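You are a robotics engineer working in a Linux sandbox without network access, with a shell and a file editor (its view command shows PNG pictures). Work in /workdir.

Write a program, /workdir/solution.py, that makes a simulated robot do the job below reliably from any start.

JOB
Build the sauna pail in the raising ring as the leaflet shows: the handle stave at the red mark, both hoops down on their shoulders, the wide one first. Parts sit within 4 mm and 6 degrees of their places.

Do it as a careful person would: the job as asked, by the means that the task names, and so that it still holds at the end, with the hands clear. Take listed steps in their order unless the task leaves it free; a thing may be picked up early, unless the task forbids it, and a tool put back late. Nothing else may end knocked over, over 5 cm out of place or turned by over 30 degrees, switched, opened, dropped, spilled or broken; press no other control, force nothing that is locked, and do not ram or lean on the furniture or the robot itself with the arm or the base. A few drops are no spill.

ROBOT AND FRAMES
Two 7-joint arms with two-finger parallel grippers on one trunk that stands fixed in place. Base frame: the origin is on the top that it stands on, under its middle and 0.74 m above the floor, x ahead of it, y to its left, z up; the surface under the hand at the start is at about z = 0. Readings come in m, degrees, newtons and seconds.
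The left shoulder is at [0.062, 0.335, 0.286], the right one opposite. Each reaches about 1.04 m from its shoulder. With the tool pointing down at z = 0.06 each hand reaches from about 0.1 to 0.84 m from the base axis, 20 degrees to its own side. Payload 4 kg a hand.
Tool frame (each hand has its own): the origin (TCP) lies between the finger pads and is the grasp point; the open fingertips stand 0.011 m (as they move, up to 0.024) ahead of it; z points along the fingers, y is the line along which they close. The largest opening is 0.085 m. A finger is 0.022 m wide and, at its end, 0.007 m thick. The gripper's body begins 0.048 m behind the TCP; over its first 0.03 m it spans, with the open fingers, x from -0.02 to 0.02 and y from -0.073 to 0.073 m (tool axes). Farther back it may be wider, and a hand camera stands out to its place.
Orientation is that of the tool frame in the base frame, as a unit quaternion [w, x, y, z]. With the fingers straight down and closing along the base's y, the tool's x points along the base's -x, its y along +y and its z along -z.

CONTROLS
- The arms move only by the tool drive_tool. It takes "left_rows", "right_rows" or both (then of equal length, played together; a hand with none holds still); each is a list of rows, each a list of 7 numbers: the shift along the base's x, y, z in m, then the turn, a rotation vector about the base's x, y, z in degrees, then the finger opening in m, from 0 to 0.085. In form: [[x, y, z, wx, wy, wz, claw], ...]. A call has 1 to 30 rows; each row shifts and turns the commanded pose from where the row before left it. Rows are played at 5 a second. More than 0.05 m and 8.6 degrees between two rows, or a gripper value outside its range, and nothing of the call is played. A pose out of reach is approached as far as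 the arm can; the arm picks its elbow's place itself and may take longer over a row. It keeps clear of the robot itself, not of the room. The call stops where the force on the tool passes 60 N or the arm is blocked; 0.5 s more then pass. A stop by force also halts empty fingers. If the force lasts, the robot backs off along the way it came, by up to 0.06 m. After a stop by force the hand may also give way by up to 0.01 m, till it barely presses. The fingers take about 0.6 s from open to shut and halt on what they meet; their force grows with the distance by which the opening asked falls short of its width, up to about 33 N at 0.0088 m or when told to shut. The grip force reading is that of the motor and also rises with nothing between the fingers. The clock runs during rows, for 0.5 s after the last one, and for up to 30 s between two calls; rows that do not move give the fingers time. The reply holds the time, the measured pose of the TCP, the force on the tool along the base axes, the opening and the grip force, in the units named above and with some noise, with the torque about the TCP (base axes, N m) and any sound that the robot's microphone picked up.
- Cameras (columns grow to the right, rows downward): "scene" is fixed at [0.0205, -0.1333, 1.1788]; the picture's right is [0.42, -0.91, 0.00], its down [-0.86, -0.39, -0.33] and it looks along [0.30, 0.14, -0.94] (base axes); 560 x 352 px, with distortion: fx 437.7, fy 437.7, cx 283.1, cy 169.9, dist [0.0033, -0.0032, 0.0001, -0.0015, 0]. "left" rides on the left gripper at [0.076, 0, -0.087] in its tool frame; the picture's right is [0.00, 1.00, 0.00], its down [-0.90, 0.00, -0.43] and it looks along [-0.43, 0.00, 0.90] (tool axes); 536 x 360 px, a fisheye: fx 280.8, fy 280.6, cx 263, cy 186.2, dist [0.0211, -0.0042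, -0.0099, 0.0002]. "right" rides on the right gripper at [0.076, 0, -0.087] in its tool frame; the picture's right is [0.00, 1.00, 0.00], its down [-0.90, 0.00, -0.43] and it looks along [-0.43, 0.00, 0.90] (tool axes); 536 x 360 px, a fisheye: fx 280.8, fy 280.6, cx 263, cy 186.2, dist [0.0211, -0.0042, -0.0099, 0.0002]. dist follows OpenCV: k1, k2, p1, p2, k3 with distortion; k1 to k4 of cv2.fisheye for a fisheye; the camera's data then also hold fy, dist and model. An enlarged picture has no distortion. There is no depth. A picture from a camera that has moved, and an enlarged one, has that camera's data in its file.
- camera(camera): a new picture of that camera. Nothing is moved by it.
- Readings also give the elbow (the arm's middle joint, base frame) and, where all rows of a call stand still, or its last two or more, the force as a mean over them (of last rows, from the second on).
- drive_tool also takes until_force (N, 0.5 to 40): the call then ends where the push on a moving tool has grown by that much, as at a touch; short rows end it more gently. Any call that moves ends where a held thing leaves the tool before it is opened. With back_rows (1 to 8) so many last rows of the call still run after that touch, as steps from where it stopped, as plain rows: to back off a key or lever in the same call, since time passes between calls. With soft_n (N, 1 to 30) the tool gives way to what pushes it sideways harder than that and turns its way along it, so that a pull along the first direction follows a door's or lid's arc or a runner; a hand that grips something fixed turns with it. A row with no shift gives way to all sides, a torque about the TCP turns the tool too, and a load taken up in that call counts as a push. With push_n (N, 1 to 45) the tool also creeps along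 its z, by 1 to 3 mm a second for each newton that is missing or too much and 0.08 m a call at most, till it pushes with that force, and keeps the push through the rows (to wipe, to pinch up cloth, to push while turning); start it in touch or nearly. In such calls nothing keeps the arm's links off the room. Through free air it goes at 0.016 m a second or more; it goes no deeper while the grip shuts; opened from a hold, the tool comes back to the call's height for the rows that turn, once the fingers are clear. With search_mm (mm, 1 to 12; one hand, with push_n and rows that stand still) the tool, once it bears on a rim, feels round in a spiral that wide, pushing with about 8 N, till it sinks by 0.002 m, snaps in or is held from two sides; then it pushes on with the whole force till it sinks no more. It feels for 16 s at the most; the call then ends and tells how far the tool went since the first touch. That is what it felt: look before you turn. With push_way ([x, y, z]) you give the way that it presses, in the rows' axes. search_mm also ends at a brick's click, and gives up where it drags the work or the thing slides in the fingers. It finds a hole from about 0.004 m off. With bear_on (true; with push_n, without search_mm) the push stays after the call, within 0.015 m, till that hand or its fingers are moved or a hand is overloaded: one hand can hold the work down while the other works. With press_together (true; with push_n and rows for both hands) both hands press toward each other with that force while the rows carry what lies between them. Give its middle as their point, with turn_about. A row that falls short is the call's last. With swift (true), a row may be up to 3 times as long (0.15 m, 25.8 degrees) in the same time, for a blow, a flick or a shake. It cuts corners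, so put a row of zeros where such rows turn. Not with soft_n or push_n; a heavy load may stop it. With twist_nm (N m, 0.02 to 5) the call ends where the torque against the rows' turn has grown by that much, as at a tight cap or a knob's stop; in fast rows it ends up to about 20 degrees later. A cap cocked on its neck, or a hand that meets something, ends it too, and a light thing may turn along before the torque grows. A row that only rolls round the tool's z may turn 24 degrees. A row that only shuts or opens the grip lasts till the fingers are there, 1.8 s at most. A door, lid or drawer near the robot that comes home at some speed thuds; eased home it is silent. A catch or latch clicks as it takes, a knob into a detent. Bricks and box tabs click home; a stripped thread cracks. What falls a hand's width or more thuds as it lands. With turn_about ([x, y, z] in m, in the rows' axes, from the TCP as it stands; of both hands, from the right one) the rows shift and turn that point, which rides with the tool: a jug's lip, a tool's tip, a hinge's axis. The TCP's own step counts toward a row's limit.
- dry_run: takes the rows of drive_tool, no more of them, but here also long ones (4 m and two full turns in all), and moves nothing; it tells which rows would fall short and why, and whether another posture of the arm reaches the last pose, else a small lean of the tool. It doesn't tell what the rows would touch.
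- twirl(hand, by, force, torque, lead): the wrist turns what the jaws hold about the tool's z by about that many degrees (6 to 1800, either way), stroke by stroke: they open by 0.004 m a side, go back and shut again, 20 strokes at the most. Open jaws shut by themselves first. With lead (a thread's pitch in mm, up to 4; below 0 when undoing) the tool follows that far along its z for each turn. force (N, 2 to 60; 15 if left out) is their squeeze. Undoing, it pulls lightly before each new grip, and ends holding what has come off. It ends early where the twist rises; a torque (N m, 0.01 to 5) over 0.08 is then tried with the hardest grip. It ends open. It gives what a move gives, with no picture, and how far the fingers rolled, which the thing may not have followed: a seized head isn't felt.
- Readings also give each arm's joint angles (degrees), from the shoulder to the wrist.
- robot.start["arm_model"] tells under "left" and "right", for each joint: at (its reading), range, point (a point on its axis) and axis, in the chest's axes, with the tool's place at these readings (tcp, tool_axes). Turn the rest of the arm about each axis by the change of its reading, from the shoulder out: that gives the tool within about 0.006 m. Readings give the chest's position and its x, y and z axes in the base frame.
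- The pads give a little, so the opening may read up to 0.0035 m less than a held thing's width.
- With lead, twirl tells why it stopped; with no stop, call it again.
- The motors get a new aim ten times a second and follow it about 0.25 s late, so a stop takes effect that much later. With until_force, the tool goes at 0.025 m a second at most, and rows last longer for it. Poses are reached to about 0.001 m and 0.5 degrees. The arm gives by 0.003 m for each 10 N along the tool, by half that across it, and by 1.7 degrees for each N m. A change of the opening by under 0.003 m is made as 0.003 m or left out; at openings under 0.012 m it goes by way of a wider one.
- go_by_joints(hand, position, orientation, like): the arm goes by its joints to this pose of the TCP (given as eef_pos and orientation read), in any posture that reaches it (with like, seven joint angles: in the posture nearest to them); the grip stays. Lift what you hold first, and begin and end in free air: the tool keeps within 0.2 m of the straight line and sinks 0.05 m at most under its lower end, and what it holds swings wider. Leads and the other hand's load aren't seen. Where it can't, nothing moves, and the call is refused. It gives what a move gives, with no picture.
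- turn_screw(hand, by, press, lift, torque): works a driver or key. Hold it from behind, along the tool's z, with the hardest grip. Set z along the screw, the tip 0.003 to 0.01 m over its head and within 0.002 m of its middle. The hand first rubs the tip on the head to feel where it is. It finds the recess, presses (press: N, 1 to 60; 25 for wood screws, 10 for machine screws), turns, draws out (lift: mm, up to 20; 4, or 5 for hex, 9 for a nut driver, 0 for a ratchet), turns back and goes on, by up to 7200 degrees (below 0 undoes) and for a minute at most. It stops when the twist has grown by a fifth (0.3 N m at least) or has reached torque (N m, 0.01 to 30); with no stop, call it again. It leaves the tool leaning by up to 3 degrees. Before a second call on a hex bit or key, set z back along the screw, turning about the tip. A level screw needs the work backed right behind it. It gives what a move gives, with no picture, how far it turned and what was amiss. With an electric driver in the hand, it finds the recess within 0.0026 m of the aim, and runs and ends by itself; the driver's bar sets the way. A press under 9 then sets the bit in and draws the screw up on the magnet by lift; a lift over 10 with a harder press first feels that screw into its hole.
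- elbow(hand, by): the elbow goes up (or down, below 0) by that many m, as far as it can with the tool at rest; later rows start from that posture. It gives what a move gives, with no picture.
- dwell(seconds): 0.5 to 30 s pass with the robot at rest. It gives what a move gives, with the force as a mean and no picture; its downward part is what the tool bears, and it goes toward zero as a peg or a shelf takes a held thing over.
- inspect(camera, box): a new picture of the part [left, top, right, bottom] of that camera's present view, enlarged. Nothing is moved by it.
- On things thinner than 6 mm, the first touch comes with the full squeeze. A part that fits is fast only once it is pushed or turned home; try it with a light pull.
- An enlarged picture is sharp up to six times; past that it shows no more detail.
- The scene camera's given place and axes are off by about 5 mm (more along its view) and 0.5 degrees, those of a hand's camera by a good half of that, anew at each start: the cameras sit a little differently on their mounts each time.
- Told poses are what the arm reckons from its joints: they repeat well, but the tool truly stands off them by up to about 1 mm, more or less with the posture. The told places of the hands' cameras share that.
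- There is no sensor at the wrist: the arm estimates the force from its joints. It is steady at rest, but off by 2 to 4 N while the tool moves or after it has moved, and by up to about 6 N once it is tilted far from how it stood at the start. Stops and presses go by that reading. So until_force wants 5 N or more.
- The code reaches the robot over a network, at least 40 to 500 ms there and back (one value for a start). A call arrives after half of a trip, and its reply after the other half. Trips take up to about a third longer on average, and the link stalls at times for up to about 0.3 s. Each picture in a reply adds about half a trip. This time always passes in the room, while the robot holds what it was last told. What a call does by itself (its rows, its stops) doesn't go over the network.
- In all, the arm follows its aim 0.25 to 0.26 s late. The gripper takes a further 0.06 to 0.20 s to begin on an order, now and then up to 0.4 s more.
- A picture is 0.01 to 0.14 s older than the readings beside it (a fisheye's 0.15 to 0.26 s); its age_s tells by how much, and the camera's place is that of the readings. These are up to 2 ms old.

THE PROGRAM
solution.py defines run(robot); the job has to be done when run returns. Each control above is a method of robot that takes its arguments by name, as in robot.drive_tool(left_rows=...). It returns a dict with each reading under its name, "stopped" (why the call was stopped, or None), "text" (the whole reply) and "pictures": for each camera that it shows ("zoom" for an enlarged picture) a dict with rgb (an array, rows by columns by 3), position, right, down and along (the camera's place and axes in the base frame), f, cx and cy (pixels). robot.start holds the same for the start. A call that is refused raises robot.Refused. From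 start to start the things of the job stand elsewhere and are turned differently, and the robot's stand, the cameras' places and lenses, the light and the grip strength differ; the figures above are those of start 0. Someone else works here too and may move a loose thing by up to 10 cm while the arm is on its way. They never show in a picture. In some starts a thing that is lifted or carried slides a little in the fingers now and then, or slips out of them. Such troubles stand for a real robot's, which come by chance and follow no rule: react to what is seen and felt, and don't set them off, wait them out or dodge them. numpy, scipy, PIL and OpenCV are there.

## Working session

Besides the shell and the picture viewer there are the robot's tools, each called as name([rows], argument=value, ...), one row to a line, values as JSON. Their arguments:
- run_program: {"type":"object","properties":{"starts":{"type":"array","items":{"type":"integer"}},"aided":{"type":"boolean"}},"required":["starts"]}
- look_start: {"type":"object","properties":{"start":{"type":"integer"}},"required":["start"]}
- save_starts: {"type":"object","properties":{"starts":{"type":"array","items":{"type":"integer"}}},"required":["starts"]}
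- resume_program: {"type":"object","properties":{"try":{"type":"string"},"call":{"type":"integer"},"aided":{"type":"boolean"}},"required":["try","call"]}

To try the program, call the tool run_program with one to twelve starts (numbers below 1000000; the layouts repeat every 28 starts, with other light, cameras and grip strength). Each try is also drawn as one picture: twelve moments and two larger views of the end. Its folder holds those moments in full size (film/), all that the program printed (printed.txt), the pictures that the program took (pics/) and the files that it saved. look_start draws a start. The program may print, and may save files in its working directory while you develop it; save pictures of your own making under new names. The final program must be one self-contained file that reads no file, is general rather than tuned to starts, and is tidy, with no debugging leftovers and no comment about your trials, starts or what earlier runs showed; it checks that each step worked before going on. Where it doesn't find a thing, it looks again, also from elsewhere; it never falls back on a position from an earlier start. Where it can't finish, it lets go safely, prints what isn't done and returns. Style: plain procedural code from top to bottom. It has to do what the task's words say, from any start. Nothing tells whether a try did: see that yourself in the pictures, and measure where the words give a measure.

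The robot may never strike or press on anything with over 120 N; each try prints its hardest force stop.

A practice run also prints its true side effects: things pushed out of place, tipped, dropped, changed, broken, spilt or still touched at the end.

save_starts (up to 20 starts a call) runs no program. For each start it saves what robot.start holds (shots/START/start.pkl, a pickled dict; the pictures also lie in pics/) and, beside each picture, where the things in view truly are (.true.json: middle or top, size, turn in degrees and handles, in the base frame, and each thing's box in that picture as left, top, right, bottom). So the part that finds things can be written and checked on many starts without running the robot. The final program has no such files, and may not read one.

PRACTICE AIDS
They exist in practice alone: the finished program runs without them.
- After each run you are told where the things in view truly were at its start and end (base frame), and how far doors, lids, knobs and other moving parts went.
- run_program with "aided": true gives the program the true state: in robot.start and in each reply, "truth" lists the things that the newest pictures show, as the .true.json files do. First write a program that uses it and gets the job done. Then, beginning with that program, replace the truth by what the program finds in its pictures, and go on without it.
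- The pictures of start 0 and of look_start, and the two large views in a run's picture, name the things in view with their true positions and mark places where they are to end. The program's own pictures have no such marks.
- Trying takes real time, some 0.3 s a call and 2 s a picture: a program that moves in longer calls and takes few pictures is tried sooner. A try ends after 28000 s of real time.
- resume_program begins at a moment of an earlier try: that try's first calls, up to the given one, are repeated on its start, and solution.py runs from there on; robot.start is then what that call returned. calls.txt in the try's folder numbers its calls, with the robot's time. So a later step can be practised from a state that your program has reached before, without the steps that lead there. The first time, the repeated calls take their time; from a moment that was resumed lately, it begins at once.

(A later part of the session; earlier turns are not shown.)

```bash
cd /workdir && cat src/40_pictures.py src/50_ring.py src/60_shapes.py
```

```text
# ---------------------------------------------------------------- pictures

def camera_pose(raw):
    return facing(raw["along"], raw["right"], raw["position"])


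def project(pic, points):
    """Pixel columns and rows of points in the base frame."""
    seen = (points - pic.eye[:3, 3]) @ pic.eye[:3, :3]
    return seen[..., :2] / np.maximum(seen[..., 2:], 1e-3) * pic.f + pic.centre


def sample(image, pixels):
    """The image's values at pixels (..., 2), zero outside of it."""
    flat = pixels.reshape(-1, 2).astype(np.float32)
    padded = np.vstack([flat, np.zeros((-len(flat) % 512, 2), np.float32)]).reshape(-1, 512, 2)
    values = cv2.remap(image, padded, None, cv2.INTER_LINEAR).reshape((-1,) + image.shape[2:])
    return values[:len(flat)].reshape(pixels.shape[:-1] + image.shape[2:])


def in_view(pic, points):
    """Whether points lie inside of the picture and are not behind the robot."""
    pixels = np.clip(project(pic, points), 0, np.array(pic.robot.shape[::-1]) - 1).astype(int)
    return pic.robot[pixels[..., 1], pixels[..., 0]] > np.linalg.norm(points - pic.eye[:3, 3], axis=-1)


def true_eye(pic):
    return zero_shift(pic.hand, pic.readings) @ pic.told @ S.mount_error[pic.hand]


def develop(hand, raw, readings, balls):
    """A picture with its camera, its colours levelled, and how far off the robot is in each pixel."""
    rgb = cv2.GaussianBlur(raw["rgb"].astype(np.float32), (0, 0), 0.8)
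    pic = SimpleNamespace(hand=hand, told=camera_pose(raw), readings=readings, f=raw["f"],
                          centre=np.array([raw["cx"], raw["cy"]]), rgb=rgb / np.percentile(rgb, 80),
                          robot=np.full(rgb.shape[:2], 9.0, np.float32))
    pic.eye = true_eye(pic)
    seen = placed(inverse(pic.eye), balls[:, :3])
    for k in np.argsort(-np.linalg.norm(seen, axis=1)):
        radius, distance = 1.1 * balls[k, 3] + 0.001, np.linalg.norm(seen[k])
        if seen[k, 2] > 1.2 * radius:
            angles = np.arange(0.0, 360.0, 30.0)
            rim = placed(facing(seen[k], [1, 0, 0], seen[k]) @ turn("z", angles), [1.03 * radius, 0, 0])
            outline = project(pic, placed(pic.eye, rim))
            cv2.fillConvexPoly(pic.robot, np.clip(outline, -9000, 9000).astype(np.int32), float(distance))
    pic.robot[:4] = pic.robot[-4:] = pic.robot[:, :4] = pic.robot[:, -4:] = 0.0
    return pic


def snap(hand, target, radius):
    """An enlarged picture of what lies within a radius of the target."""
    whole = S.robot.start["pictures"][hand]
    seen = placed(inverse(S.tool[hand] @ S.mount[hand]), target)
    off_axis = np.arctan2(np.linalg.norm(seen[:2]), seen[2])
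    middle = np.array([whole["cx"], whole["cy"]]) + whole["f"] * off_axis * unit(seen[:2])
    size = np.array(whole["rgb"].shape[1::-1])
    half = min(whole["f"] * np.arctan(radius / np.linalg.norm(seen)), size[1] / 2)
    middle = np.clip(middle, half, size - half)
    time.sleep(0.3)
    reply = S.robot.inspect(camera=hand, box=np.r_[middle - half, middle + half].astype(int).tolist())
    balls = [mast_balls()]
    for side in HANDS:
        balls += [part[0] for part in whole_arm(side, S.joints[side][None], hand_balls(S.width[side]))]
    return develop(hand, reply["pictures"]["zoom"], S.joints[hand] - S.zeros[hand], np.vstack(balls))


def viewpoints(hand, target, directions, distance):
    """Tool poses (n, 12, 4, 4) that show the target clear of the fingers, from each direction."""
    directions = unit(directions)
    eyes = facing(-directions, [1, 0.01, 0], target + directions * np.reshape(distance, (-1, 1)))
    return eyes[:, None] @ turn("z", np.arange(0.0, 360.0, 30.0)) @ turn("x", -8) @ inverse(S.mount[hand])


def upward(tilt, side):
    """Directions that lean from the vertical by tilt towards a side, in degrees."""
    tilt, side = np.broadcast_arrays(tilt, side)
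    return (turn("z", side.ravel()) @ turn("y", tilt.ravel()))[:, :3, 2]


def look(hand, target, directions, distance, radius, costs=0.0):
    """Moves a camera to see the target from the cheapest of the directions; None if it cannot."""
    poses = viewpoints(hand, target, directions, distance)
    costs = np.broadcast_to(np.reshape(costs, (-1, 1)), poses.shape[:2])
    best = choose(hand, poses.reshape(-1, 1, 4, 4), costs.ravel(), carried_balls(hand), obstacles(),
                  standing_arm(OTHER[hand]), -0.01)
    if best is None:
        return None
    travel(hand, best[1][0])
    return snap(hand, target, radius)


def plan_view(pic, height, low, high, cell):
    """The picture as laid onto a level plane (x by y by colour), and where it shows that plane."""
    x, y = np.meshgrid(np.arange(low[0], high[0], cell), np.arange(low[1], high[1], cell), indexing="ij")
    points = np.stack([x, y, np.full_like(x, height)], -1)
    return sample(pic.rgb, project(pic, points)), in_view(pic, points)


def find_edges(pic, points, tangents, outward, mix, reach):
    """Seeks, across each point's edge and within reach of it, the steepest fall in colour.

    Where a point's mix of colour channels is all zero, any change of colour counts.
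    Returns the pixels found, the edges' normals in the picture and the edges' strengths."""
    pixels = project(pic, points)
    along = unit(project(pic, points + 1e-4 * tangents) - pixels)
    normal = along[:, ::-1] * [1, -1]
    normal *= np.where(((project(pic, points + 1e-4 * outward) - pixels) * normal).sum(1) < 0, -1, 1)[:, None]
    span = max(1.5, reach * pic.f / np.linalg.norm(points.mean(0) - pic.eye[:3, 3]))
    steps = np.arange(-np.ceil(span) - 1.5, np.ceil(span) + 1.6, 0.5)
    line = pixels[:, None] + steps[:, None] * normal[:, None]
    colours = sum(sample(pic.rgb, line + k * along[:, None]) for k in (-1.5, 0, 1.5)) / 3
    fall, steps = colours[:, :-4] - colours[:, 4:], steps[2:-2]
    strength = np.where(mix.any(1)[:, None], (fall * mix[:, None]).sum(-1), np.sqrt((fall**2).mean(-1)))
    peak = (strength[:, 1:-1] >= strength[:, :-2]) & (strength[:, 1:-1] > strength[:, 2:])
    merit = peak * np.sqrt(np.maximum(strength[:, 1:-1], 0)) * np.exp(-0.5 * (steps[1:-1] / span)**2)
    rows, k = np.arange(len(points)), merit.argmax(1) + 1
    before, at, after = strength[rows, k - 1], strength[rows, k], strength[rows, k + 1]
    offset = steps[k] + 0.25 * np.clip((after - before) / np.maximum(2 * at - before - after, 1e-6), -1, 1)
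    return pixels + offset[:, None] * normal, normal, at * (merit.max(1) > 0) * in_view(pic, points)


def misfit(pic, points, found):
    """How far, in metres, the points lie off the edges that were found for them."""
    pixels, normal, _ = found
    distance = np.linalg.norm(points - pic.eye[:3, 3], axis=-1)
    return ((project(pic, points) - pixels) * normal).sum(-1) * distance / pic.f


def behind(eye, points, boxes):
    """Whether boxes hide the points from the eye."""
    hidden = np.zeros(len(points), bool)
    for T, half in boxes:
        origin = (eye - T[:3, 3]) @ T[:3, :3]
        ray = (points - eye) @ T[:3, :3] + 1e-12
        enter, leave = (-np.sign(ray) * half - origin) / ray, (np.sign(ray) * half - origin) / ray
        hidden |= (enter.max(1) < np.minimum(leave.min(1), 0.995)) & (leave.min(1) > 0)
    return hidden


def polygon_edges(corners, spacing, mix):
    """Points, tangents, outward directions and colour mix along a level anticlockwise polygon."""
    rows = []
    for a, b in zip(corners, np.roll(corners, -1, 0)):
        count = int(np.linalg.norm(b - a) / spacing) + 1
        tangent = unit(b - a)
        rows += [[a + (b - a) * (k + 0.5) / count, tangent, np.cross(tangent, [0, 0, 1]), mix]
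                 for k in range(count)]
    return np.array(rows, float)


def circle(radius, z, count, start=0.0):
    return placed(turn("z", start + np.arange(count) * 360.0 / count), [radius, 0, z])


# ---------------------------------------------------------------- the raising ring

def ring_edges():
    """The bottom's rim, the groove's outer rim, the screws and the red mark, which lies along x."""
    grey = np.ones(3) / 3
    parts = [polygon_edges(circle(0.0634 / np.cos(np.pi / STAVES), 0.031, STAVES, SECTOR / 2), 0.004, grey),
             polygon_edges(circle(0.077, 0.031, 60), 0.01, -grey),
             polygon_edges(np.array([(0.0805, 0, 0.0323), (0.0984, -0.013, 0.0323), (0.0984, 0.013, 0.0323)]),
                           0.003, [0.7, -0.7, 0])]
    parts += [polygon_edges(circle(0.0037, 0, 10) + screw, 0.01, [0, 0.5, 0.5])
              for screw in circle(0.091, RING_TOP, 3, 60)]
    return np.vstack(parts)


def spot_ring(pic):
    """The ring's rough pose: a pale disc within a dark groove, with a red mark beside it."""
    low, cell = np.array([0.0, -0.6]), 0.002
    plan, shown = plan_view(pic, RING_TOP, low, [0.7, 0.6], cell)
    radius = np.hypot(*np.mgrid[-50:51, -50:51]) * cell
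    zones = [(radius > a) & (radius < b) for a, b in ((0.045, 0.06), (0.066, 0.075), (0.081, 0.098))]
    blue = np.log(plan[..., 2] + 0.05)
    disc, groove, rim = (cv2.filter2D(blue, -1, zone / zone.sum()) for zone in zones)
    covered = cv2.filter2D(shown.astype(np.float32), -1, zones[2] / zones[2].sum()) > 0.9
    score = np.minimum(disc - rim, 2 * (rim - groove)) * covered
    centre = low + cell * np.array(np.unravel_index(score.argmax(), score.shape))
    colours = sample(pic.rgb, project(pic, circle(0.092, RING_TOP, 360) + np.r_[centre, 0])) + 0.05
    red = ndimage.uniform_filter1d(np.log(colours[:, 0] / colours[:, 1]), 9, mode="wrap")
    if score.max() < 0.3 or red.max() - np.median(red) < 0.25:
        return None
    return shift(*centre) @ turn("z", float(red.argmax()))


def ring_matches(pic, hiders=()):
    """Points on the ring and their edges in a picture, sought by shifting the ring till they agree."""
    edges, ring = ring_edges(), S.ring
    edges = edges[~behind(pic.eye[:3, 3], placed(ring, edges[:, 0]), hiders)]
    for reach in (0.008, 0.005, 0.003, 0.002, 0.0015):
        points, spin = placed(ring, edges[:, 0]), ring[:3, :3].T
        found = find_edges(pic, points, edges[:, 1] @ spin, edges[:, 2] @ spin, edges[:, 3], reach)
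        weights = np.clip(found[2] / 0.08, 0, 1)

        def misfits(v):
            errors = misfit(pic, placed(ring @ shift(*v[:3]) @ turn("z", 600 * v[3]), edges[:, 0]), found)
            return np.r_[softened(errors * weights, reach / 3), v / 10]

        step = least_squares(misfits, np.zeros(4), x_scale=0.001, max_nfev=8).x
        ring = ring @ shift(*step[:3]) @ turn("z", 600 * step[3])
    return edges[:, 0], found, weights


def calibrate(pics):
    """Fits the ring's pose, the joints' zeros and the cameras' mounts to pictures of the ring.

    Returns how far the edges lie off in the end, as the median for the worse camera."""
    rough, matches = S.ring, [ring_matches(pic) for pic in pics]
    spread = np.r_[0.01, 0.01, 0.1, np.tile([0.002, 0.002, 0.004] + [0.004] * 3 + [0.12] * 7, 2)]

    def misfits(values):
        S.ring = shift(values[0], values[1]) @ rough @ turn("z", np.degrees(values[2]))
        for hand, part in zip(HANDS, values[3:].reshape(2, -1)):
            S.mount_error[hand], S.zeros[hand] = nudge(part[:6]), part[6:]
        for pic in pics:
            pic.eye = true_eye(pic)
        return [misfit(pic, placed(S.ring, points), found) * weights
                for pic, (points, found, weights) in zip(pics, matches)]

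    values = np.zeros(len(spread))
    for scale in (0.003, 0.0005):
        values = least_squares(lambda v: np.r_[softened(np.concatenate(misfits(v)), scale), 0.0015 * v / spread],
                               values, x_scale=spread, max_nfev=10).x
    errors = misfits(values)
    note(S.reply)
    return max(np.median([abs(e) for pic, some in zip(pics, errors) if pic.hand == hand for e in some if e])
               for hand in HANDS)


def softened(errors, scale):
    """Errors whose squares grow but slowly beyond the scale."""
    return np.sign(errors) * scale * np.sqrt(np.log1p((errors / scale)**2))


def find_ring():
    """Finds the ring, and with its help how the hand cameras truly sit."""
    for hand, x, y in (("right", 0.28, -0.02), ("left", 0.28, 0.15), ("right", 0.33, -0.2), ("left", 0.4, 0.0)):
        park(OTHER[hand])
        pic = look(hand, np.array([x, y, 0.0]), upward([0, 15, 15, 15, 15], [0, 0, 90, 180, 270]), 0.56, 0.36)
        S.ring = None if pic is None else spot_ring(pic)
        if S.ring is not None:
            break
    else:
        raise Setback("the raising ring is not to be seen")
    pics, centre = [], placed(S.ring, [0, 0, RING_TOP])
    for hand in (hand, OTHER[hand]):
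        park(OTHER[hand])
        for tilt, side, distance, roll in ((5, 0, 0.4, 0), (25, 90 * SIDE[hand], 0.46, 3), (25, 180, 0.46, 6), (20, 0, 0.44, 9), (20, 0, 0.33, 4)):
            poses = viewpoints(hand, centre, upward([[tilt], [tilt / 2]], [side, side - 40, side + 40]), distance)
            costs = np.arange(6)[:, None] * 0.3 + 0.8 * np.abs((np.arange(12) - roll + 6) % 12 - 6)
            best = choose(hand, poses.reshape(-1, 1, 4, 4), costs.ravel(), carried_balls(hand), obstacles(),
                          standing_arm(OTHER[hand]))
            if best is not None:
                travel(hand, best[1][0])
                pics.append(snap(hand, centre, 0.115))
    if calibrate(pics) > 0.0007:
        raise Setback("the raising ring does not look as it should")
    S.ring_pics = pics


# ---------------------------------------------------------------- the parts' shapes
# A stave's frame has z along its inner face from foot to top, and x pointing out of the pail.
# A hoop's frame lies in its middle, with z along its axis.

FREE = (0.01, 0.01, 0.01, 0.3, 0.3, 0.3)
LEVEL = (0.01, 0.01, 1e-5, 1e-5, 1e-5, 0.3)
PINCHED = (1e-5, 0.01, 0.01, 0.3, 1e-5, 1e-5)


def solid(pieces, boxes, mix):
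    """A shape from the corners of its convex pieces: their planes, and points along its edges.

    Each edge point comes with its tangent and its two faces' normals. The boxes stand in for the
    shape in clearances, and mix is the blend of colour channels in which it outshines the table."""
    planes, edges = [], []
    for corners in pieces:
        hull = ConvexHull(corners)
        planes.append(np.unique(hull.equations.round(7), axis=0))
        for face, k in np.argwhere(hull.neighbors > np.arange(len(hull.neighbors))[:, None]):
            normals = hull.equations[[face, hull.neighbors[face, k]], :3]
            a, b = corners[np.delete(hull.simplices[face], k)]
            count = int(np.linalg.norm(b - a) / 0.003 + 0.3) * int(normals[0] @ normals[1] < 0.999)
            edges += [[a + (b - a) * (n + 0.5) / count, unit(b - a), *normals] for n in range(count)]
    edges = np.array(edges)
    touched = sum((edges[:, 0] @ p[:, :3].T + p[:, 3]).max(1) < 0.0001 for p in planes)
    centres = [placed(T, combinations(*[np.linspace(-h, h, int(h / 0.007 + 1.5)) for h in np.maximum(half - 0.005, 0)]).T)
               for T, half in boxes]
    return SimpleNamespace(planes=planes, edges=edges[touched < 2], corners=np.vstack(pieces), boxes=boxes,
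                           balls=np.insert(np.vstack(centres), 3, 0.006, axis=1), mix=np.array(mix))


def body_section(z, radius, inset=0.0):
    """Corners of a stave's cross-section, in millimetres from the pail's axis and its foot."""
    inner, half = 65.3 - 0.07 * z, np.pi / STAVES
    corners = [(inner, side * (inner * np.tan(half) - 0.1 - inset), z) for side in (1, -1)]
    return corners + [(radius * np.cos(a), radius * np.sin(a), z)
                      for a in np.linspace(-1, 1, 5) * (half - (0.1 + inset) / radius)]


def neck_section(z, half_width):
    inner = 57.2 - 0.04 * (z - 115)
    return [(inner + depth, side * half_width * flare, z) for depth, flare in ((0, 1), (7.6, 1.14)) for side in (1, -1)]


def stave_shape(handle):
    """A stave, with the plane that lies midway between two pads that pinch its top."""
    pieces = [body_section(0, 74.4, 2.0) + body_section(3.5, 76.5) + body_section(30, 76.5),
              body_section(30, 74.4) + body_section(84, 71.7),
              body_section(84, 69.2) + body_section(112, 67.5) + body_section(115, 65.3, 0.8)]
    boxes = [(shift(0.001, 0, -0.0155), np.array([0.0065, 0.0208, 0.042])),
             (shift(-0.0005, 0, 0.042), np.array([0.005, 0.0178, 0.0155]))]
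    if handle:
        pieces.append(neck_section(115, 14) + neck_section(172.5, 14.2) + neck_section(182.5, 11.5)
                      + neck_section(187.3, 6.3))
        boxes.append((shift(-0.0005, 0, 0.094), np.array([0.005, 0.0152, 0.0365])))
    shape = solid([placed(inverse(SEATED), np.array(piece) / 1000) for piece in pieces], boxes, [0.2, 0.3, 0.5])
    shape.midplane = shift(-0.0013) @ turn("y", 1.3) if handle else shift(-0.0007)
    return shape


def hoop_shape(radius, height):
    section = [(r, 0, z) for r in (radius - HOOP_WALL, radius) for z in (-height / 2, height / 2)]
    corners = placed(turn("z", np.linspace(0, 360, 33)), section)
    boxes = [(turn("z", angle) @ shift(radius - 0.001), np.array([0.0025, radius * 0.2, height / 2]))
             for angle in np.arange(0, 360, 22.5)]
    return solid(np.concatenate([corners[:-1], corners[1:]], 1), boxes, [0.9, 0, -0.9])


def rack_shape(slots):
    """A rack of two rails and the bars between its slots, with its frame on the table."""
    length = 0.023 * slots - 0.004
    spans = [((0.0225, 0.032), (-length, length)), ((-0.032, -0.0225), (-length, length))]
    spans += [((-0.0225, 0.0225), np.clip([y - 0.016, y + 0.016], -length, length))
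              for y in 0.046 * (np.arange(slots + 1) - slots / 2)]
    return solid([np.array([(x, y, z) for x in xs for y in ys for z in (0, RACK_TOP)]) for xs, ys in spans],
                 [(shift(z=RACK_TOP / 2), np.array([0.032, length, RACK_TOP / 2]))], [0, 0, 0])


def boxes_of(parts):
    return [(part.pose @ where, half) for part in parts for where, half in part.shape.boxes]


# ---------------------------------------------------------------- fitting shapes to pictures

def entry(shape, eye, points):
    """At what share of the way to each point the line of sight enters the shape (its own frame)."""
    first = np.full(len(points), np.inf)
    for planes in shape.planes:
        rate = planes[:, :3] @ (points - eye).T
        at = -(planes[:, :3] @ eye + planes[:, 3] + 0.00005)[:, None] / np.where(rate == 0, 1e-12, rate)
        enter, leave = np.where(rate < 0, at, 0).max(0), np.where(rate < 0, np.inf, at).min(0)
        first = np.where(enter < leave, np.minimum(first, enter), first)
    return first


def shown_edges(pic, shape, T, hiders):
    """The edges that show in a picture: rows of point, tangent and outward way; and which are outline."""
    eye, edges = placed(inverse(T), pic.eye[:3, 3]), shape.edges
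    front = (edges[:, 2:] * unit(eye - edges[:, :1])).sum(-1)
    rim = front[:, 0] * front[:, 1] < 0
    sharp = (front.min(1) > 0.15) & ((edges[:, 2] * edges[:, 3]).sum(1) < 0.6)
    edges, rim = edges[rim | sharp], rim[rim | sharp]
    met, points = entry(shape, eye, edges[:, 0]), placed(T, edges[:, 0])
    shown = (met > 1) & in_view(pic, points) & ~behind(pic.eye[:3, 3], points, hiders)
    rows = np.stack([edges[:, 0], edges[:, 1], edges[:, 2] + edges[:, 3]], 1)
    return rows[shown], (rim & np.isinf(met))[shown]


def align(pics, shape, guess, reaches, hiders=(), slack=FREE):
    """Draws a shape's pose to the edges within reach in the pictures; returns it with the share met.

    Slack tells how far it may have shifted along, and turned about, each of its own axes."""
    stiffness, moved = np.diag((0.001 / np.array(slack))**2), np.zeros(6)
    for reach in reaches:
        rates, errors, weights = [np.zeros((0, 6))], [[]], [[]]
        for pic in pics:
            edges, outline = shown_edges(pic, shape, guess, hiders)
            if len(edges):
                points, spin = placed(guess, edges[:, 0]), guess[:3, :3]
                found = find_edges(pic, points, edges[:, 1] @ spin.T, edges[:, 2] @ spin.T,
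                                   np.outer(outline & (reach > 0.0025), shape.mix), reach)
                error = misfit(pic, points, found)
                slope = np.stack([misfit(pic, points + 1e-5 * way, found) - error for way in spin.T], 1) / 1e-5
                rates.append(np.c_[slope, np.cross(edges[:, 0], slope)])
                errors.append(error)
                weights.append(np.clip(found[2] / 0.1, 0, 1) * np.where(outline | (reach < 0.0025), 1, 0.2))
        rates, errors, weights = np.vstack(rates), np.concatenate(errors), np.concatenate(weights)
        step = np.zeros(6)
        for _ in range(4):
            trust = rates.T * weights / (1 + ((errors + rates @ step) / (0.4 * reach))**2)
            step = -np.linalg.solve(trust @ rates + stiffness, trust @ errors + stiffness @ moved)
        guess, moved = guess @ nudge(step), moved + step
    return guess, np.sum(weights * np.exp(-((errors + rates @ step) / (0.5 * reach))**2)) / (len(errors) + 20)


def fit(pics, shape, guesses, hiders=(), finest=0.001, tries=6, slack=FREE):
    """The best alignment from any of the guesses, shaken a few times out of false matches."""
    reaches = [r for r in (0.006, 0.004, 0.003, 0.002, 0.0015) if r > finest] + [finest]
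    fits = [align(pics, shape, guess, reaches, hiders, slack) for guess in guesses]
    for k in range(tries):
        fits.sort(key=lambda result: -result[1])
        if fits[0][1] < 0.2:
            break
        second = k % 3 == 1 and len(fits) > 1
        jolt = nudge(S.random.normal(0, np.minimum(slack, [0.0025, 0.0007, 0.002, 0.01, 0.03, 0.07])))
        fits[second] = max(fits[second], align(pics, shape, fits[second][0] @ jolt, reaches[2:], hiders, slack),
                           key=lambda result: result[1])
    return max(fits, key=lambda result: result[1])
```

```bash
cd /workdir && cat src/65_spot.py
```

```text
# ---------------------------------------------------------------- surveying the table

def tints(pics, mix, height, low, high, cell):
    """For each picture, a plan of a blend of log colours against the table's; NaN where not shown."""
    plans = []
    for pic in pics:
        plan, shown = plan_view(pic, height, low, high, cell)
        table = np.median(np.log(pic.rgb[::5, ::5] + 0.02) @ mix)
        plans.append(np.where(shown, np.log(plan + 0.02) @ np.float32(mix) - table, np.nan))
    return np.array(plans, np.float32)


def mean_plan(plans):
    return np.nansum(plans, 0) / np.maximum(np.isfinite(plans).sum(0), 1.5)


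def least_plan(plans):
    return np.nan_to_num(np.fmin.reduce(plans))


def locate(zones, size, headings, low, cell, least):
    """Scores and level poses of a pattern: zones(x, y) lists plans with a weight and a mask each."""
    x, y = (np.indices([2 * int(size / cell) + 1] * 2) - int(size / cell)) * cell
    scores, poses = [], []
    for T in turn("z", headings):
        score = sum(cv2.filter2D(plan, -1, weight * mask / mask.sum(), borderType=cv2.BORDER_CONSTANT)
                    for plan, weight, mask in zones(x * T[0, 0] + y * T[1, 0], x * T[0, 1] + y * T[1, 1]))
        peaks = (score > least) & (score == cv2.dilate(score, np.ones((9, 9))))
        scores.append(score[peaks])
        poses.append(shift(*(low + cell * np.argwhere(peaks)).T) @ T)
    return np.concatenate(scores), np.concatenate(poses)


def best_apart(scores, poses, distance):
    """The poses from the best score down, without near repeats."""
    kept, order = [], np.argsort(-scores)
    while len(order):
        kept.append(poses[order[0]])
        near = np.linalg.norm(poses[order, :2, 3] - kept[-1][:2, 3], axis=1) < distance
        order = order[~(near & (np.abs(poses[order, :3, 2] @ kept[-1][:3, 2]) > 0.9))]
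    return kept


def spot_leaflet(pics, low, high):
    """Boxes round the leaflet, a white board that leans back from its foot; none if not seen."""
    plans = tints(pics, [-1, 0, 1], 0.0, low, high, 0.004).clip(0, 0.4)
    white, always_white = mean_plan(plans), least_plan(plans)

    def zones(x, y):
        board = (x > 0) & (x < 0.02) & (np.abs(y) < 0.21)
        return [(white, 1, board), (white, -1, (x < 0) & (x > -0.05) & (np.abs(y) < 0.21)),
                (always_white, -0.3, (x > 0) & (x < 0.1) & (np.abs(np.abs(y) - 0.22) < 0.01)),
                (always_white, 0.3, (x > 0) & (x < 0.1) & (np.abs(np.abs(y) - 0.2) < 0.01))]

    feet = best_apart(*locate(zones, 0.25, np.arange(-45.0, 45.0, 1.5), low, 0.004, 0.15), 1.0)
    return [box for foot in feet[:1]
            for box in ((foot @ turn("y", 30) @ shift(0.03, 0, 0.153), np.array([0.032, 0.213, 0.155])),
                        (foot @ shift(0.14, 0, 0.1), np.array([0.06, 0.213, 0.1])))]


def rack_guesses(pics, rack, low, high, covers):
    """Rough poses of dark blocks with a row of darker slots, of this rack's size."""
    cell, length = 0.002, rack.corners[:, 1].max()
    plans = tints(pics, [0, 1, 0], RACK_TOP, low, high, cell).clip(-1.5, 0.0)
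    dark, pale = least_plan(plans), -least_plan(-plans)
    x, y = np.indices(dark.shape) * cell + low[:, None, None]
    dark[inside(np.c_[x.ravel(), y.ravel(), np.full(x.size, 0.033)], covers, 0.003).reshape(x.shape)] = -0.6
    dark[np.hypot(x - S.ring[0, 3], y - S.ring[1, 3]) < RING_OUTER + 0.015] = 0.0

    def zones(x, y):
        body = (np.abs(x) < 0.032) & (np.abs(y) < length)
        slot = body & (np.abs(x) < 0.0225) & (np.abs((y + length + 0.004) % 0.046 - 0.023) < 0.007)
        return [(pale, 0.5, (np.abs(x) < 0.038) & (np.abs(y) < length + 0.012) & ~body), (dark, -1, slot),
                (dark.clip(-1.5, -0.6) - dark.clip(-0.6, 0), 1, body & ~slot)]

    return best_apart(*locate(zones, 0.155, np.arange(-90.0, 90.0, 4.0), low, cell, -0.1), 0.03)


def rack_places(rack):
    """The poses of staves that stand upright in the rack's slots."""
    along = 0.046 * (np.arange(rack.slots) - (rack.slots - 1) / 2)
    return rack.pose @ shift(0, along, RACK_FLOOR + HALF_LENGTH) @ turn("z", 90)


def hoop_guesses(pics, hoop, low, high):
    """Rough poses of copper-red rings of this hoop's size on the table."""
    radius, _, half_height = hoop.corners.max(0)
    red = mean_plan(tints(pics, [1, 0, -1], half_height, low, high, 0.002)).clip(-0.2, 0.6)

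    def zones(x, y):
        off = np.abs(np.hypot(x, y) - radius + 0.001)
        return [(red, 1, off < 0.003), (red, -1, (off > 0.007) & (off < 0.013))]

    return [T @ shift(z=half_height) for T in best_apart(*locate(zones, 0.095, [0.0], low, 0.002, 0.05), 0.03)]


def lying_guesses(pics, low, high):
    """Rough poses of pale boards of a stave's size that lie or lean within these bounds."""
    cell, rise, border = 0.003, 0.008, 24
    low, high = low - border * cell, high + border * cell
    slopes, pale = [], []
    for height in 0.01 + rise * np.arange(10):
        plans = tints(pics, [0, 0, 1], height, low, high, cell)
        slope = np.stack(np.gradient(ndimage.gaussian_filter(plans, (0, 0.7, 0.7)), axis=(1, 2)), -1)
        slopes.append(mean_plan(slope / np.sqrt((slope**2).sum(-1, keepdims=True) + 0.08**2)))
        pale.append(mean_plan(plans))
    slopes, pale = np.array(slopes, np.float32).reshape(-1, 2), np.array(pale, np.float32)
    likely = ndimage.uniform_filter(pale[:6], (1, 7, 7)).max(0) > 0.05
    cells = np.argwhere(likely[border:-border, border:-border]) + border
    strides = np.array([pale.shape[2], 1, pale[0].size])
    along, across = np.outer(np.linspace(-1, 1, 7), [0, 0, 0.048]), np.outer([-1, 0, 1], [0, 0.011, 0])
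    sides = [(along + [0, 0.0195 * s, 0], (0, s, 0)) for s in (1, -1)]
    sides += [(across + [0, 0, 0.057 * s], (0, 0, s)) for s in (1, -1)]

    def spots(points):
        steps = np.round((points - [0, 0, 0.01]) / [cell, cell, rise]).astype(int)
        return (steps @ strides)[:, None] + cells @ strides[:2]

    scores, poses = [], []
    for height, pitch, roll in ((0.01, 0, 0), (0.02, 0, 0), (0.035, 0, 0), (0.022, 0, 40), (0.019, 10, 0),
                                (0.035, 10, 0), (0.028, 19, 0), (0.043, 20, 0), (0.036, 28, 0), (0.043, 37, 0)):
        headings = turn("z", np.arange(0, 360 if pitch or roll else 180, 7.5))
        for T in shift(z=height) @ headings @ turn("y", 90 - pitch) @ turn("z", roll):
            falls = [-slopes[spots(placed(T, points))].mean(0) @ unit(T[:2, :3] @ out) for points, out in sides]
            inside = np.minimum(pale.ravel()[spots(placed(T, along))], 0.3).mean(0)
            score = np.array([0.25, 0.25, 0.15, 0.15]) @ falls + 0.2 * np.minimum(*falls[:2]) + inside - 0.3
            scores.append(score[score > 0.35])
            poses.append(shift(*(low + cell * cells[score > 0.35]).T, -0.004) @ T)
    return best_apart(np.concatenate(scores), np.concatenate(poses), 0.025)


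def standing_guesses(pics, low, high):
    """Rough poses of staves whose pale tops show at a stave's height within these bounds."""
    plans = tints(pics, [0, 0, 1], 0.119, low, high, 0.002)
    top = least_plan(plans).clip(-0.2, 0.5) * (np.isfinite(plans).sum(0) > 1)

    def zones(x, y):
        return [(top, 1, (np.abs(x) < 0.003) & (np.abs(y) < 0.015)),
                (top, -0.9, (np.abs(np.abs(x) - 0.0095) < 0.0025) & (np.abs(y) < 0.02))]

    found = locate(zones, 0.025, np.arange(0.0, 180.0, 15.0), low, 0.002, 0.17)
    return [T @ shift(z=0.119 - HALF_LENGTH) for T in best_apart(*found, 0.02)]


def inside(points, boxes, margin=0.0):
    """Which points lie within the boxes."""
    return box_gap(np.c_[points, np.zeros(len(points))][:, None], boxes) < margin


def identify(pics, guess, hiders, finest):
    """The stave, plain or with the handle and any way round, that best fits the pictures near a guess."""
    guesses = guess @ TURNED_OVER
    if abs(guess[2, 2]) > 0.9:
        guesses = guesses[:2 if finest > 0.001 else 4] @ turn("y", -LEAN)
    T, share = fit(pics, S.plain, guesses, hiders, finest)
    stave = SimpleNamespace(shape=S.plain, pose=T, share=share)
    if next_slot() == 0:
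        T, share = fit(pics, S.handle, T @ TURNED_OVER, hiders, finest)
        if share > 0.85 * stave.share:
            stave = SimpleNamespace(shape=S.handle, pose=T, share=share)
    lowest = placed(stave.pose, stave.shape.corners)[:, 2].min()
    stave.pose = shift(z=np.clip(-lowest, 0, 0.004)) @ stave.pose
    return stave


def confirm(pics, guesses, finest, misses=4):
    """Notes the staves that show at the guesses, until so many guesses have failed."""
    spine = np.outer(np.linspace(-1, 1, 9), [0, 0, 0.045])
    for guess in guesses:
        taken = not_staves() + boxes_of(S.loose)
        if misses and inside(placed(guess, spine), taken, 0.002).mean() < 0.4:
            stave = identify(pics, guess, taken, finest)
            lowest = placed(stave.pose, stave.shape.corners)[:, 2].min()
            if stave.share > 0.4 and -0.006 < lowest < 0.05 and inside(placed(stave.pose, spine), taken).mean() < 0.3:
                S.loose.append(stave)
            else:
                misses -= 1


def spot_staves(pics, low, high, finest):
    """Notes the staves that show within the bounds and were not known."""
    confirm(pics, standing_guesses(pics, low, high), finest)
    confirm(pics, lying_guesses(pics, low, high), finest)


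def spot_hoops(pics, low, high):
    """Finds the hoops that are not yet on the pail; a ring that suits both goes to the better fit."""
    covers, found = boxes_of(S.loose + S.seated) + S.leaflet, []
    for hoop in S.hoops[S.hoops_on:]:
        hoop.pose = None
        found += [(*align(pics, hoop.shape, guess, (0.005, 0.003, 0.002), covers, LEVEL), hoop)
                  for guess in hoop_guesses(pics, hoop.shape, low, high)[:4]]
    taken = [S.ring]
    for T, share, hoop in sorted(found, key=lambda result: -result[1]):
        if share > 0.2 and hoop.pose is None and all(apart(T, other)[0] > 0.05 for other in taken):
            hoop.pose = T
            taken.append(T)


def survey():
    """Looks over each half of the table from three sides and notes all that is on it."""
    pics, centre = {}, S.ring[:2, 3]
    for hand in HANDS:
        park(OTHER[hand])
        middle, first = placed(S.ring, [0, 0.3 * SIDE[hand], 0]), 50 * S.surveys
        views = [look(hand, middle, upward([[22], [12]], side + np.array([0, -25, 25])), 0.62, 0.36, np.arange(6) / 2)
                 for side in (first, first + 120, first + 240)]
        pics[hand] = [pic for pic in views if pic]
    everything = pics["left"] + pics["right"]
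    S.surveys += 1
    if S.surveys == 1 and calibrate(S.ring_pics + everything) > 0.0007:
        raise Setback("the cameras do not agree on where the ring is")
    S.leaflet = spot_leaflet(everything, centre - [0, 0.45], centre + [0.45, 0.45]) or S.leaflet
    S.loose = []
    for hand, slots in zip(HANDS, (6, 5)):
        low = np.array([-0.04, centre[1] - 0.32 + 0.29 * SIDE[hand]])
        high = np.array([centre[0] + 0.4, low[1] + 0.64])
        spot_staves(pics[hand], low, high, 0.002)
        if hand not in S.racks:
            rack, covers = rack_shape(slots), boxes_of(S.loose)
            for guess in rack_guesses(pics[hand], rack, low, high, covers)[:1]:
                S.racks[hand] = SimpleNamespace(
                    shape=rack, slots=slots, pose=align(pics[hand], rack, guess, (0.004, 0.003, 0.002), covers, LEVEL)[0])
        if hand in S.racks:
            confirm(pics[hand], rack_places(S.racks[hand]), 0.002, slots)
    S.loose = sorted(S.loose, key=lambda stave: (stave.shape is S.plain, -stave.share))[:STAVES - len(S.seated)]
    spot_hoops(everything, np.array([0, centre[1] - 0.62]), centre + [0.43, 0.62])


def close_views(hand, target, points, hiders, radius=0.14):
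    """Two pictures of the points from directions well apart, hidden as little as can be."""
    directions = upward([[12], [22], [32]], np.arange(0.0, 360.0, 30.0))
    costs = np.array([4 * behind(target + 0.34 * way, points, hiders).mean() for way in directions])
    costs, pics = costs + np.repeat([0.2, 0, 0.3], 12), []
    for _ in range(4):
        pic = look(hand, target, directions, 0.34, radius, costs)
        if pic is None:
            break
        if in_view(pic, points).mean() > 0.6:
            pics.append(pic)
        if len(pics) == 2:
            return pics
        costs = costs + np.maximum(0, 35 - np.degrees(np.arccos(np.minimum(1, directions @ unit(pic.eye[:3, 3] - target))))) / 5
    raise Setback(f"the {hand} camera gets no clear view of {np.round(target, 2)}")


def study(hand, stave):
    """Measures a stave and its neighbours from close by; returns the pictures."""
    park(OTHER[hand])
    points = placed(stave.pose, stave.shape.balls[:, :3])
    middle, others = points.mean(0), [other for other in S.loose if other is not stave]
    pics = close_views(hand, middle, points, not_staves() + boxes_of(others))
    for one in [stave] + [other for other in others if np.linalg.norm(other.pose[:3, 3] - middle) < 0.12]:
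        hiders = not_staves() + boxes_of([other for other in S.loose if other is not one])
        seen = identify(pics, one.pose, hiders, 0.001)
        if seen.share > 0.35:
            vars(one).update(vars(seen))
        elif one is stave:
            raise Setback("a stave is not where it was seen")
    spot_staves(pics, middle[:2] - 0.09, middle[:2] + 0.09, 0.001)
    return pics
```

```bash
cd /workdir && cat src/70_take.py src/90_run.py
```

```text
# ---------------------------------------------------------------- taking and holding parts
# A hold is a tool pose in a part's frame; a part's grip is the inverse: its pose in the tool frame.

PINCH_OPENING = 0.026


def top_holds(shape):
    """Holds that pinch a stave's top between its faces, upright or tilted towards an edge."""
    tilt, flip = combinations([0, 11, -11, 17, -17], [90, -90])
    middle = shift(z=shape.corners[:, 2].max() - 0.011)
    return middle @ turn("x", 180 + tilt) @ turn("z", flip) @ shift(z=0.012 - finger_reach(0.01)), np.abs(tilt) / 40


def side_holds(stave, pinches):
    """Holds across a stave, with their openings and costs.

    Cheap ones reach well past the stave's widest line and leave room for one of the pinches."""
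    top = stave.shape.corners[:, 2].max()
    along, side, roll, pitch, flip, gap, bite = combinations(
        np.arange(-0.048, top - 0.005, 0.008), [0, 90, 180, 270], [-24, -12, -6, 0, 6, 12, 24],
        [45, 60, 75, 90, 105, 120, 135], [0, 180], [0.009, 0.005, 0.002], [0.012, 0.008, 0.005, 0.001])
    holds = shift(z=along) @ turn("z", side + roll) @ turn("y", pitch) @ turn("z", flip)
    ways = stave.pose[2, :3] @ holds[:, :3, :3]
    broad = np.interp(along, [-0.017, -0.016, 0.037, 0.038, 0.068, 0.069], [0.043, 0.0415, 0.0405, 0.039, 0.038, 0.032])
    width = np.where(side % 180, 0.013, broad)
    floor = 0.011 * np.abs(ways[:, 0]) + (width / 2 + 0.005) * np.abs(ways[:, 1]) - 0.0003
    bite = np.minimum(bite, ((stave.pose @ holds)[:, 2, 3] - floor) / np.maximum(-ways[:, 2], 0.1))
    widest = 0.0025 * np.cos(np.radians(side)) + width / 2 * np.abs(np.sin(np.radians(roll)))
    past = bite * np.sin(np.radians(pitch)) + 0.007 * np.abs(np.cos(np.radians(pitch))) - widest
    costs = (2.5 * (1 + ways[:, 2]) + np.abs(roll) / 12 + np.abs(pitch - 90) / 90 + np.abs(along + 0.07 - top) * 25
             + 700 * np.maximum(0, 0.004 - past) - 30 * past + 0.001 / gap + 3 * (along > top - 0.048))
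    keep = (ways[:, 2] < -0.55) & (past > -0.003)
    holds = (holds @ shift(z=bite - finger_reach(width)))[keep]
    bulk = hand_balls(0.04)[hand_balls(0.04)[:, 3] > 0.01]
    room = np.zeros(len(holds))
    for pinch in pinches:
        room = np.maximum(room, ball_gap(moved_balls(holds, bulk), moved_balls(pinch, bulk)))
    openings = width + 2 * gap + 0.04 * (side % 180 > 0) * np.abs(np.sin(np.radians(roll)))
    return holds, openings[keep].round(3), costs[keep] + 150 * np.maximum(0, 0.025 - room)


def ways_down(tools, opening_height):
    """For tool poses: the poses to hover at, to come down to, and to close at (n, 3, 4, 4)."""
    near = tools @ shift(z=-0.035)
    return np.stack([shift(z=np.maximum(opening_height - near[:, 2, 3], 0.03)) @ near, near, tools], 1)


def tool_gaps(tools, openings, boxes):
    """Clearance of the open gripper from the boxes at tool poses and on its way to them."""
    gaps = np.ones(len(tools))
    for opening in np.unique(openings):
        for back, up in ((0, 0), (0.015, 0), (0.035, 0), (0.035, 0.035), (0.035, 0.07), (0, 0.04)):
            some = (openings == opening) & (gaps > -0.002)
            if some.any():
                balls = moved_balls(shift(z=up) @ tools[some] @ shift(z=-back), hand_balls(opening))
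                gaps[some] = np.minimum(gaps[some], box_gap(balls, boxes))
                gaps[some] = np.minimum(gaps[some], np.where((balls[:, :, 2] - balls[:, :, 3]).min(1) < -0.001, -1, 1))
    return gaps


def plan_take(part, hand, holds, openings, costs, least_gap):
    """The cheapest of the holds that this hand can get to with that much room, or None."""
    tools = part.pose @ holds
    gaps = tool_gaps(tools, openings, clutter(part))
    costs = costs + 200 * np.maximum(0, 0.006 - gaps) + S.random.normal(0, 0.03 + 0.15 * max(S.setbacks - 1, 0), len(costs))
    order = np.argsort(costs)[gaps[np.argsort(costs)] > least_gap]
    alike = np.round(np.c_[tools[order, :3, 3] / 0.012, 6 * tools[order, :3, 2], 2 * tools[order, :3, 0]])
    order = order[np.sort(np.unique(alike, axis=0, return_index=True)[1])]
    for some in (order[:25], order[25:100], order[100::len(order) // 150 + 1]):
        best = choose(hand, ways_down(tools[some], 0.175), costs[some], hand_balls(0.06), clutter(),
                      parked_arm(OTHER[hand]), 0.1)
        if best:
            k = some[best[0]]
            return SimpleNamespace(hand=hand, hold=holds[k], opening=openings[k], posture=best[1][0],
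                                   cost=best[2] - 4 * SIDE[hand] * part.pose[1, 3])
    return None


def lies_over(upper, lower):
    lifted = moved_balls(shift(z=np.arange(0.008, 0.06, 0.008)) @ lower.pose, lower.shape.balls - [0, 0, 0, 0.003])
    return box_gap(lifted, boxes_of([upper])).min() < 0


def covered(part):
    """Whether a loose part lies over this one; of two that seem to cross, the lower one is covered."""
    return any(lies_over(other, part) and (other.pose[2, 3] > part.pose[2, 3] or not lies_over(part, other))
               for other in S.loose + S.hoops[S.hoops_on:] if other is not part and other.pose is not None)


def take(part, plan, pics):
    """Takes a part as planned, after a last look from just above it, and lifts it."""
    hand = plan.hand
    park(OTHER[hand])
    travel(hand, plan.posture)
    set_fingers(hand, plan.opening)
    pic = snap(hand, placed(part.pose, part.shape.balls[:, :3]).mean(0), 0.11)
    hiders = boxes_of([other for other in S.loose + S.seated if other is not part])
    T, _ = align(pics + [pic], part.shape, part.pose, (0.002, 0.0015, 0.001), hiders)
    share = align([pic], part.shape, T, (0.002, 0.0015), hiders, (0.001,) * 3 + (0.02,) * 3)[1]
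    log("last look", "%.2f" % share)
    if share < 0.3:
        raise Setback("a part is no longer where it was measured")
    tool = shift(*(T[:2, 3] - part.pose[:2, 3])) @ part.pose @ plan.hold
    part.pose = T
    for goal in ways_down(tool[None], 0.175)[0, 1:]:
        feel_to(hand, goal)
    set_fingers(hand, 0.0)
    part.grip, S.held[hand] = inverse(S.tool[hand]) @ part.pose, part
    S.loose = [other for other in S.loose if other is not part]
    if rise(hand) or S.width[hand] < EMPTY:
        raise Setback(f"the {hand} hand did not lift its part")


def check_grip(hand, pics, grips, slack=FREE):
    """Measures how the hand holds its part: in one of these grips, or slid from the first of them."""
    part, tool = S.held[hand], S.tool[hand]
    T, share = fit(pics, part.shape, tool @ grips, tries=4, slack=slack)
    if share < 0.5:
        slides = S.random.normal(0, [0.007, 0, 0.007, 0, 0.2, 0.15 * (slack is FREE)], (16, 6))
        T, share = fit(pics, part.shape, [T, *(tool @ nudge(slides) @ grips[0])], slack=slack)
    log("grip share", "%.2f" % share)
    if share < 0.33:
        raise Setback(f"the {hand} hand does not hold its part as it should")
    before, part.grip = part.grip, inverse(tool) @ T
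    return apart(before, part.grip)


def pinched_grips(stave):
    """The stave's grip with its top flat between the pads, and the same with its faces swapped."""
    middle = stave.grip @ stave.shape.midplane
    flat = facing(middle[:3, 2] * [1, 0, 1], middle[:3, 0] * [0, 1, 0], middle[:3, 3] * [1, 0, 1])
    return flat @ TURNED_OVER[:2] @ inverse(stave.shape.midplane)


def held_middle(hand):
    part = S.held[hand]
    return placed(S.tool[hand] @ part.grip, part.shape.balls[:, :3]).mean(0)


def let_go(hand, opening, back=0.04):
    """Opens the fingers and draws them off."""
    set_fingers(hand, min(opening, OPEN))
    S.held[hand] = None
    feel_to(hand, S.tool[hand] @ shift(z=-back), 20)


def rise(hand):
    """Lifts the hand and its load straight up above what stands round it; returns why it was stopped."""
    balls = moved_balls(S.tool[hand], carried_balls(hand))
    at_handle = S.seated and ball_gap(balls * [1, 1, 0, 1], np.r_[way_in(0)[3, :2, 3], 0, 0.03][None]) < 0
    lift = (0.21 if at_handle else 0.14) - (balls[:, 2] - balls[:, 3]).min()
    return drive(hand, shift(z=lift) @ S.tool[hand], 0.005, until_force=25) if lift > 0.005 else None


def resting_places(part):
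    """Poses in which the held part touches the table: lying flat, or leaning if it is held by its end."""
    hold, rest = inverse(part.grip), np.eye(4)
    if part.shape in (S.plain, S.handle):
        axis, angle = min([(axis, angle) for axis in "yx" for angle in (90, -90)], key=lambda a: (turn(*a) @ hold)[2, 2])
        rest = turn(axis, angle if (turn(axis, angle) @ hold)[2, 2] < -0.5 else 0.6 * angle)
    tips = moved_balls(rest @ hold, hand_balls(0.04))
    lowest = min(placed(rest, part.shape.corners)[:, 2].min(), (tips[:, 2] - tips[:, 3]).min())
    x, y, angle = combinations(np.arange(-0.16, 0.33, 0.03), np.arange(-0.52, 0.53, 0.04), np.arange(0, 360, 30))
    return S.ring @ shift(x, y, -lowest) @ turn("z", angle) @ rest


def put_down(hand):
    """Lays the held part down where it has room."""
    part, hold = S.held[hand], inverse(S.held[hand].grip)
    places = resting_places(part)
    room = box_gap(moved_balls(places, part.shape.balls) * [1, 1, 0.1, 1], clutter())
    keep = np.flatnonzero((room > 0.012) & (places[:, 0, 3] > 0.14))
    opening = min(S.width[hand] + 0.018, OPEN)
    keep = keep[tool_gaps(places[keep] @ hold, np.full(len(keep), opening), clutter()) > 0.006]
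    costs = 60 * np.maximum(0, 0.045 - room) + 2 * np.linalg.norm(places[:, :2, 3] - S.tool[hand][:2, 3], axis=1)
    keep = keep[np.argsort(costs[keep])[:600]]
    tools = places[keep] @ hold
    park(OTHER[hand])
    best = choose(hand, np.stack([shift(z=0.15) @ tools, tools], 1), costs[keep], hand_balls(opening), clutter(),
                  standing_arm(OTHER[hand]), 0.1)
    if best is None:
        raise Setback("there is no free place to put a part down")
    travel(hand, best[1][0])
    drive(hand, tools[best[0]], 0.005, until_force=7)
    part.pose = S.tool[hand] @ part.grip
    let_go(hand, opening)
    rise(hand)


def plan_drag(stave, hand):
    """How this hand can slide a lying stave, under its fingertips, to where there is room round it."""
    angle, length = combinations(np.arange(0, 360, 15.0), np.arange(0.02, 0.13, 0.015))
    ways = placed(turn("z", angle), [1, 0, 0]) * length[:, None]
    boxes, balls = clutter(stave), stave.shape.balls
    gaps = np.array([box_gap(moved_balls(shift(*(share * ways).T) @ stave.pose, balls), boxes)
                     for share in np.linspace(0, 1, 7)])
    waist = moved_balls(shift(*ways.T) @ stave.pose, balls[np.abs(balls[:, 2] + 0.01) < 0.02])
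    free = ((gaps.min(0) > np.minimum(gaps[0], 0.004) - 0.002) & (box_gap(waist, boxes) > 0.02)
            & (waist[:, :, 0].min(1) > 0.1) & (gaps[-1] > 0.002))
    side, tilt, roll = combinations(np.arange(0, 360, 45), [0, 15, 30], np.arange(0, 360, 45))
    top = placed(stave.pose, balls[:, :3]).mean(0) + [0, 0, 0.005]
    tools = (shift(*top) @ turn("z", side) @ turn("y", 180 + tilt) @ turn("z", roll)
             @ shift(z=-finger_reach(0) - 0.009 * np.sin(np.radians(tilt))))
    for way in ways[free][np.argsort(length[free])][:6]:
        clear = np.min([tool_gaps(shift(*(share * way)) @ tools, np.zeros(len(tools)), boxes)
                        for share in (0, 0.5, 1)], 0) > 0.002
        sequences = np.concatenate([ways_down(tools[clear], 0.175), shift(*way) @ tools[clear, None]], 1)
        best = choose(hand, sequences, tilt[clear] / 15, hand_balls(0), clutter(), parked_arm(OTHER[hand]), 0.1)
        if best:
            return SimpleNamespace(hand=hand, tools=sequences[best[0]], posture=best[1][0], way=way, cost=best[2])
    return None


def drag(stave, plan):
    hand = plan.hand
    park(OTHER[hand])
    travel(hand, plan.posture)
    set_fingers(hand, 0.0)
    feel_to(hand, plan.tools[1])
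    drive(hand, shift(z=-0.006) @ plan.tools[2], 0.003, until_force=6)
    drive(hand, shift(*plan.way) @ S.tool[hand], 0.004, push_n=7, push_way=[0, 0, -1])
    stave.pose = shift(*plan.way) @ stave.pose
    feel_to(hand, S.tool[hand] @ shift(z=-0.035), 25)
    rise(hand)


# ---------------------------------------------------------------- the job

def begin(robot):
    S.robot, S.random = robot, np.random.default_rng(0)
    S.arms = {hand: arm_model(hand) for hand in HANDS}
    S.zeros = {hand: np.zeros(7) for hand in HANDS}
    S.mount_error = {hand: np.eye(4) for hand in HANDS}
    S.claw, S.held = dict.fromkeys(HANDS, OPEN), dict.fromkeys(HANDS)
    S.tool, S.joints, S.width, S.mount, S.parked, S.racks = {}, {}, {}, {}, {}, {}
    note(robot.start)
    for hand in HANDS:
        tool = pose(np.transpose(robot.start["arm_model"][hand]["tool_axes"]), robot.start[hand + "_eef_pos"])
        S.mount[hand] = inverse(tool) @ camera_pose(robot.start["pictures"][hand])
    S.plain, S.handle = stave_shape(False), stave_shape(True)
    S.hoops = [SimpleNamespace(shape=hoop_shape(*size), pose=None) for size in ((0.0772, 0.022), (0.0721, 0.014))]
    S.loose, S.seated, S.leaflet, S.ring_pics = [], [], [], []
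    S.hoops_on = S.surveys = S.setbacks = 0
    S.stock_taken = False


def free_hands():
    """Gets both hands up and empty, laying down what they hold."""
    for hand in HANDS:
        if S.held[hand] is not None:
            set_fingers(hand, 0.0)
        if S.width[hand] < EMPTY:
            S.held[hand] = None
        if S.held[hand] is None and S.width[hand] < 0.02:
            set_fingers(hand, PINCH_OPENING)
        rise(hand)
    for hand in HANDS:
        if S.held[hand] is not None:
            put_down(hand)


def take_stock():
    """Frees the hands and finds out how everything stands."""
    free_hands()
    if not S.ring_pics:
        find_ring()
    if S.seated and not S.hoops_on and next_slot() is not None:
        check_pail()
    survey()


def build():
    """Works on until the pail is built, or until too many steps in a row have failed."""
    for _ in range(120):
        if S.hoops_on == 2 or S.setbacks == 8:
            break
        done = len(S.seated) + S.hoops_on
        try:
            if not S.stock_taken:
                take_stock()
                S.stock_taken = True
            if next_slot() is None:
                add_hoop()
            else:
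                add_stave()
        except (Setback, S.robot.Refused) as setback:
            print("Setback:", setback)
            S.setbacks, S.stock_taken = S.setbacks + 1, False
        if len(S.seated) + S.hoops_on > done:
            S.setbacks = 0


def withdraw():
    """Lets go of whatever is still held, low over the table, and takes the arms out of the way."""
    for step in (free_hands, lambda: park("left"), lambda: park("right")):
        try:
            step()
        except (Setback, S.robot.Refused) as setback:
            print("Setback:", setback)
    for hand in HANDS:
        if S.held[hand] is not None:
            drive(hand, shift(z=-S.tool[hand][2, 3]) @ S.tool[hand], 0.005, until_force=7)
            set_fingers(hand, OPEN)
            S.held[hand] = None
            rise(hand)


def run(robot):
    begin(robot)
    build()
    withdraw()
    missing = [f"{STAVES - len(S.seated)} of the staves"] * (len(S.seated) < STAVES)
    missing += ["the wide hoop", "the narrow hoop"][S.hoops_on:]
    print("Not in place: " + ", ".join(missing) if missing else "The pail is built.")
```

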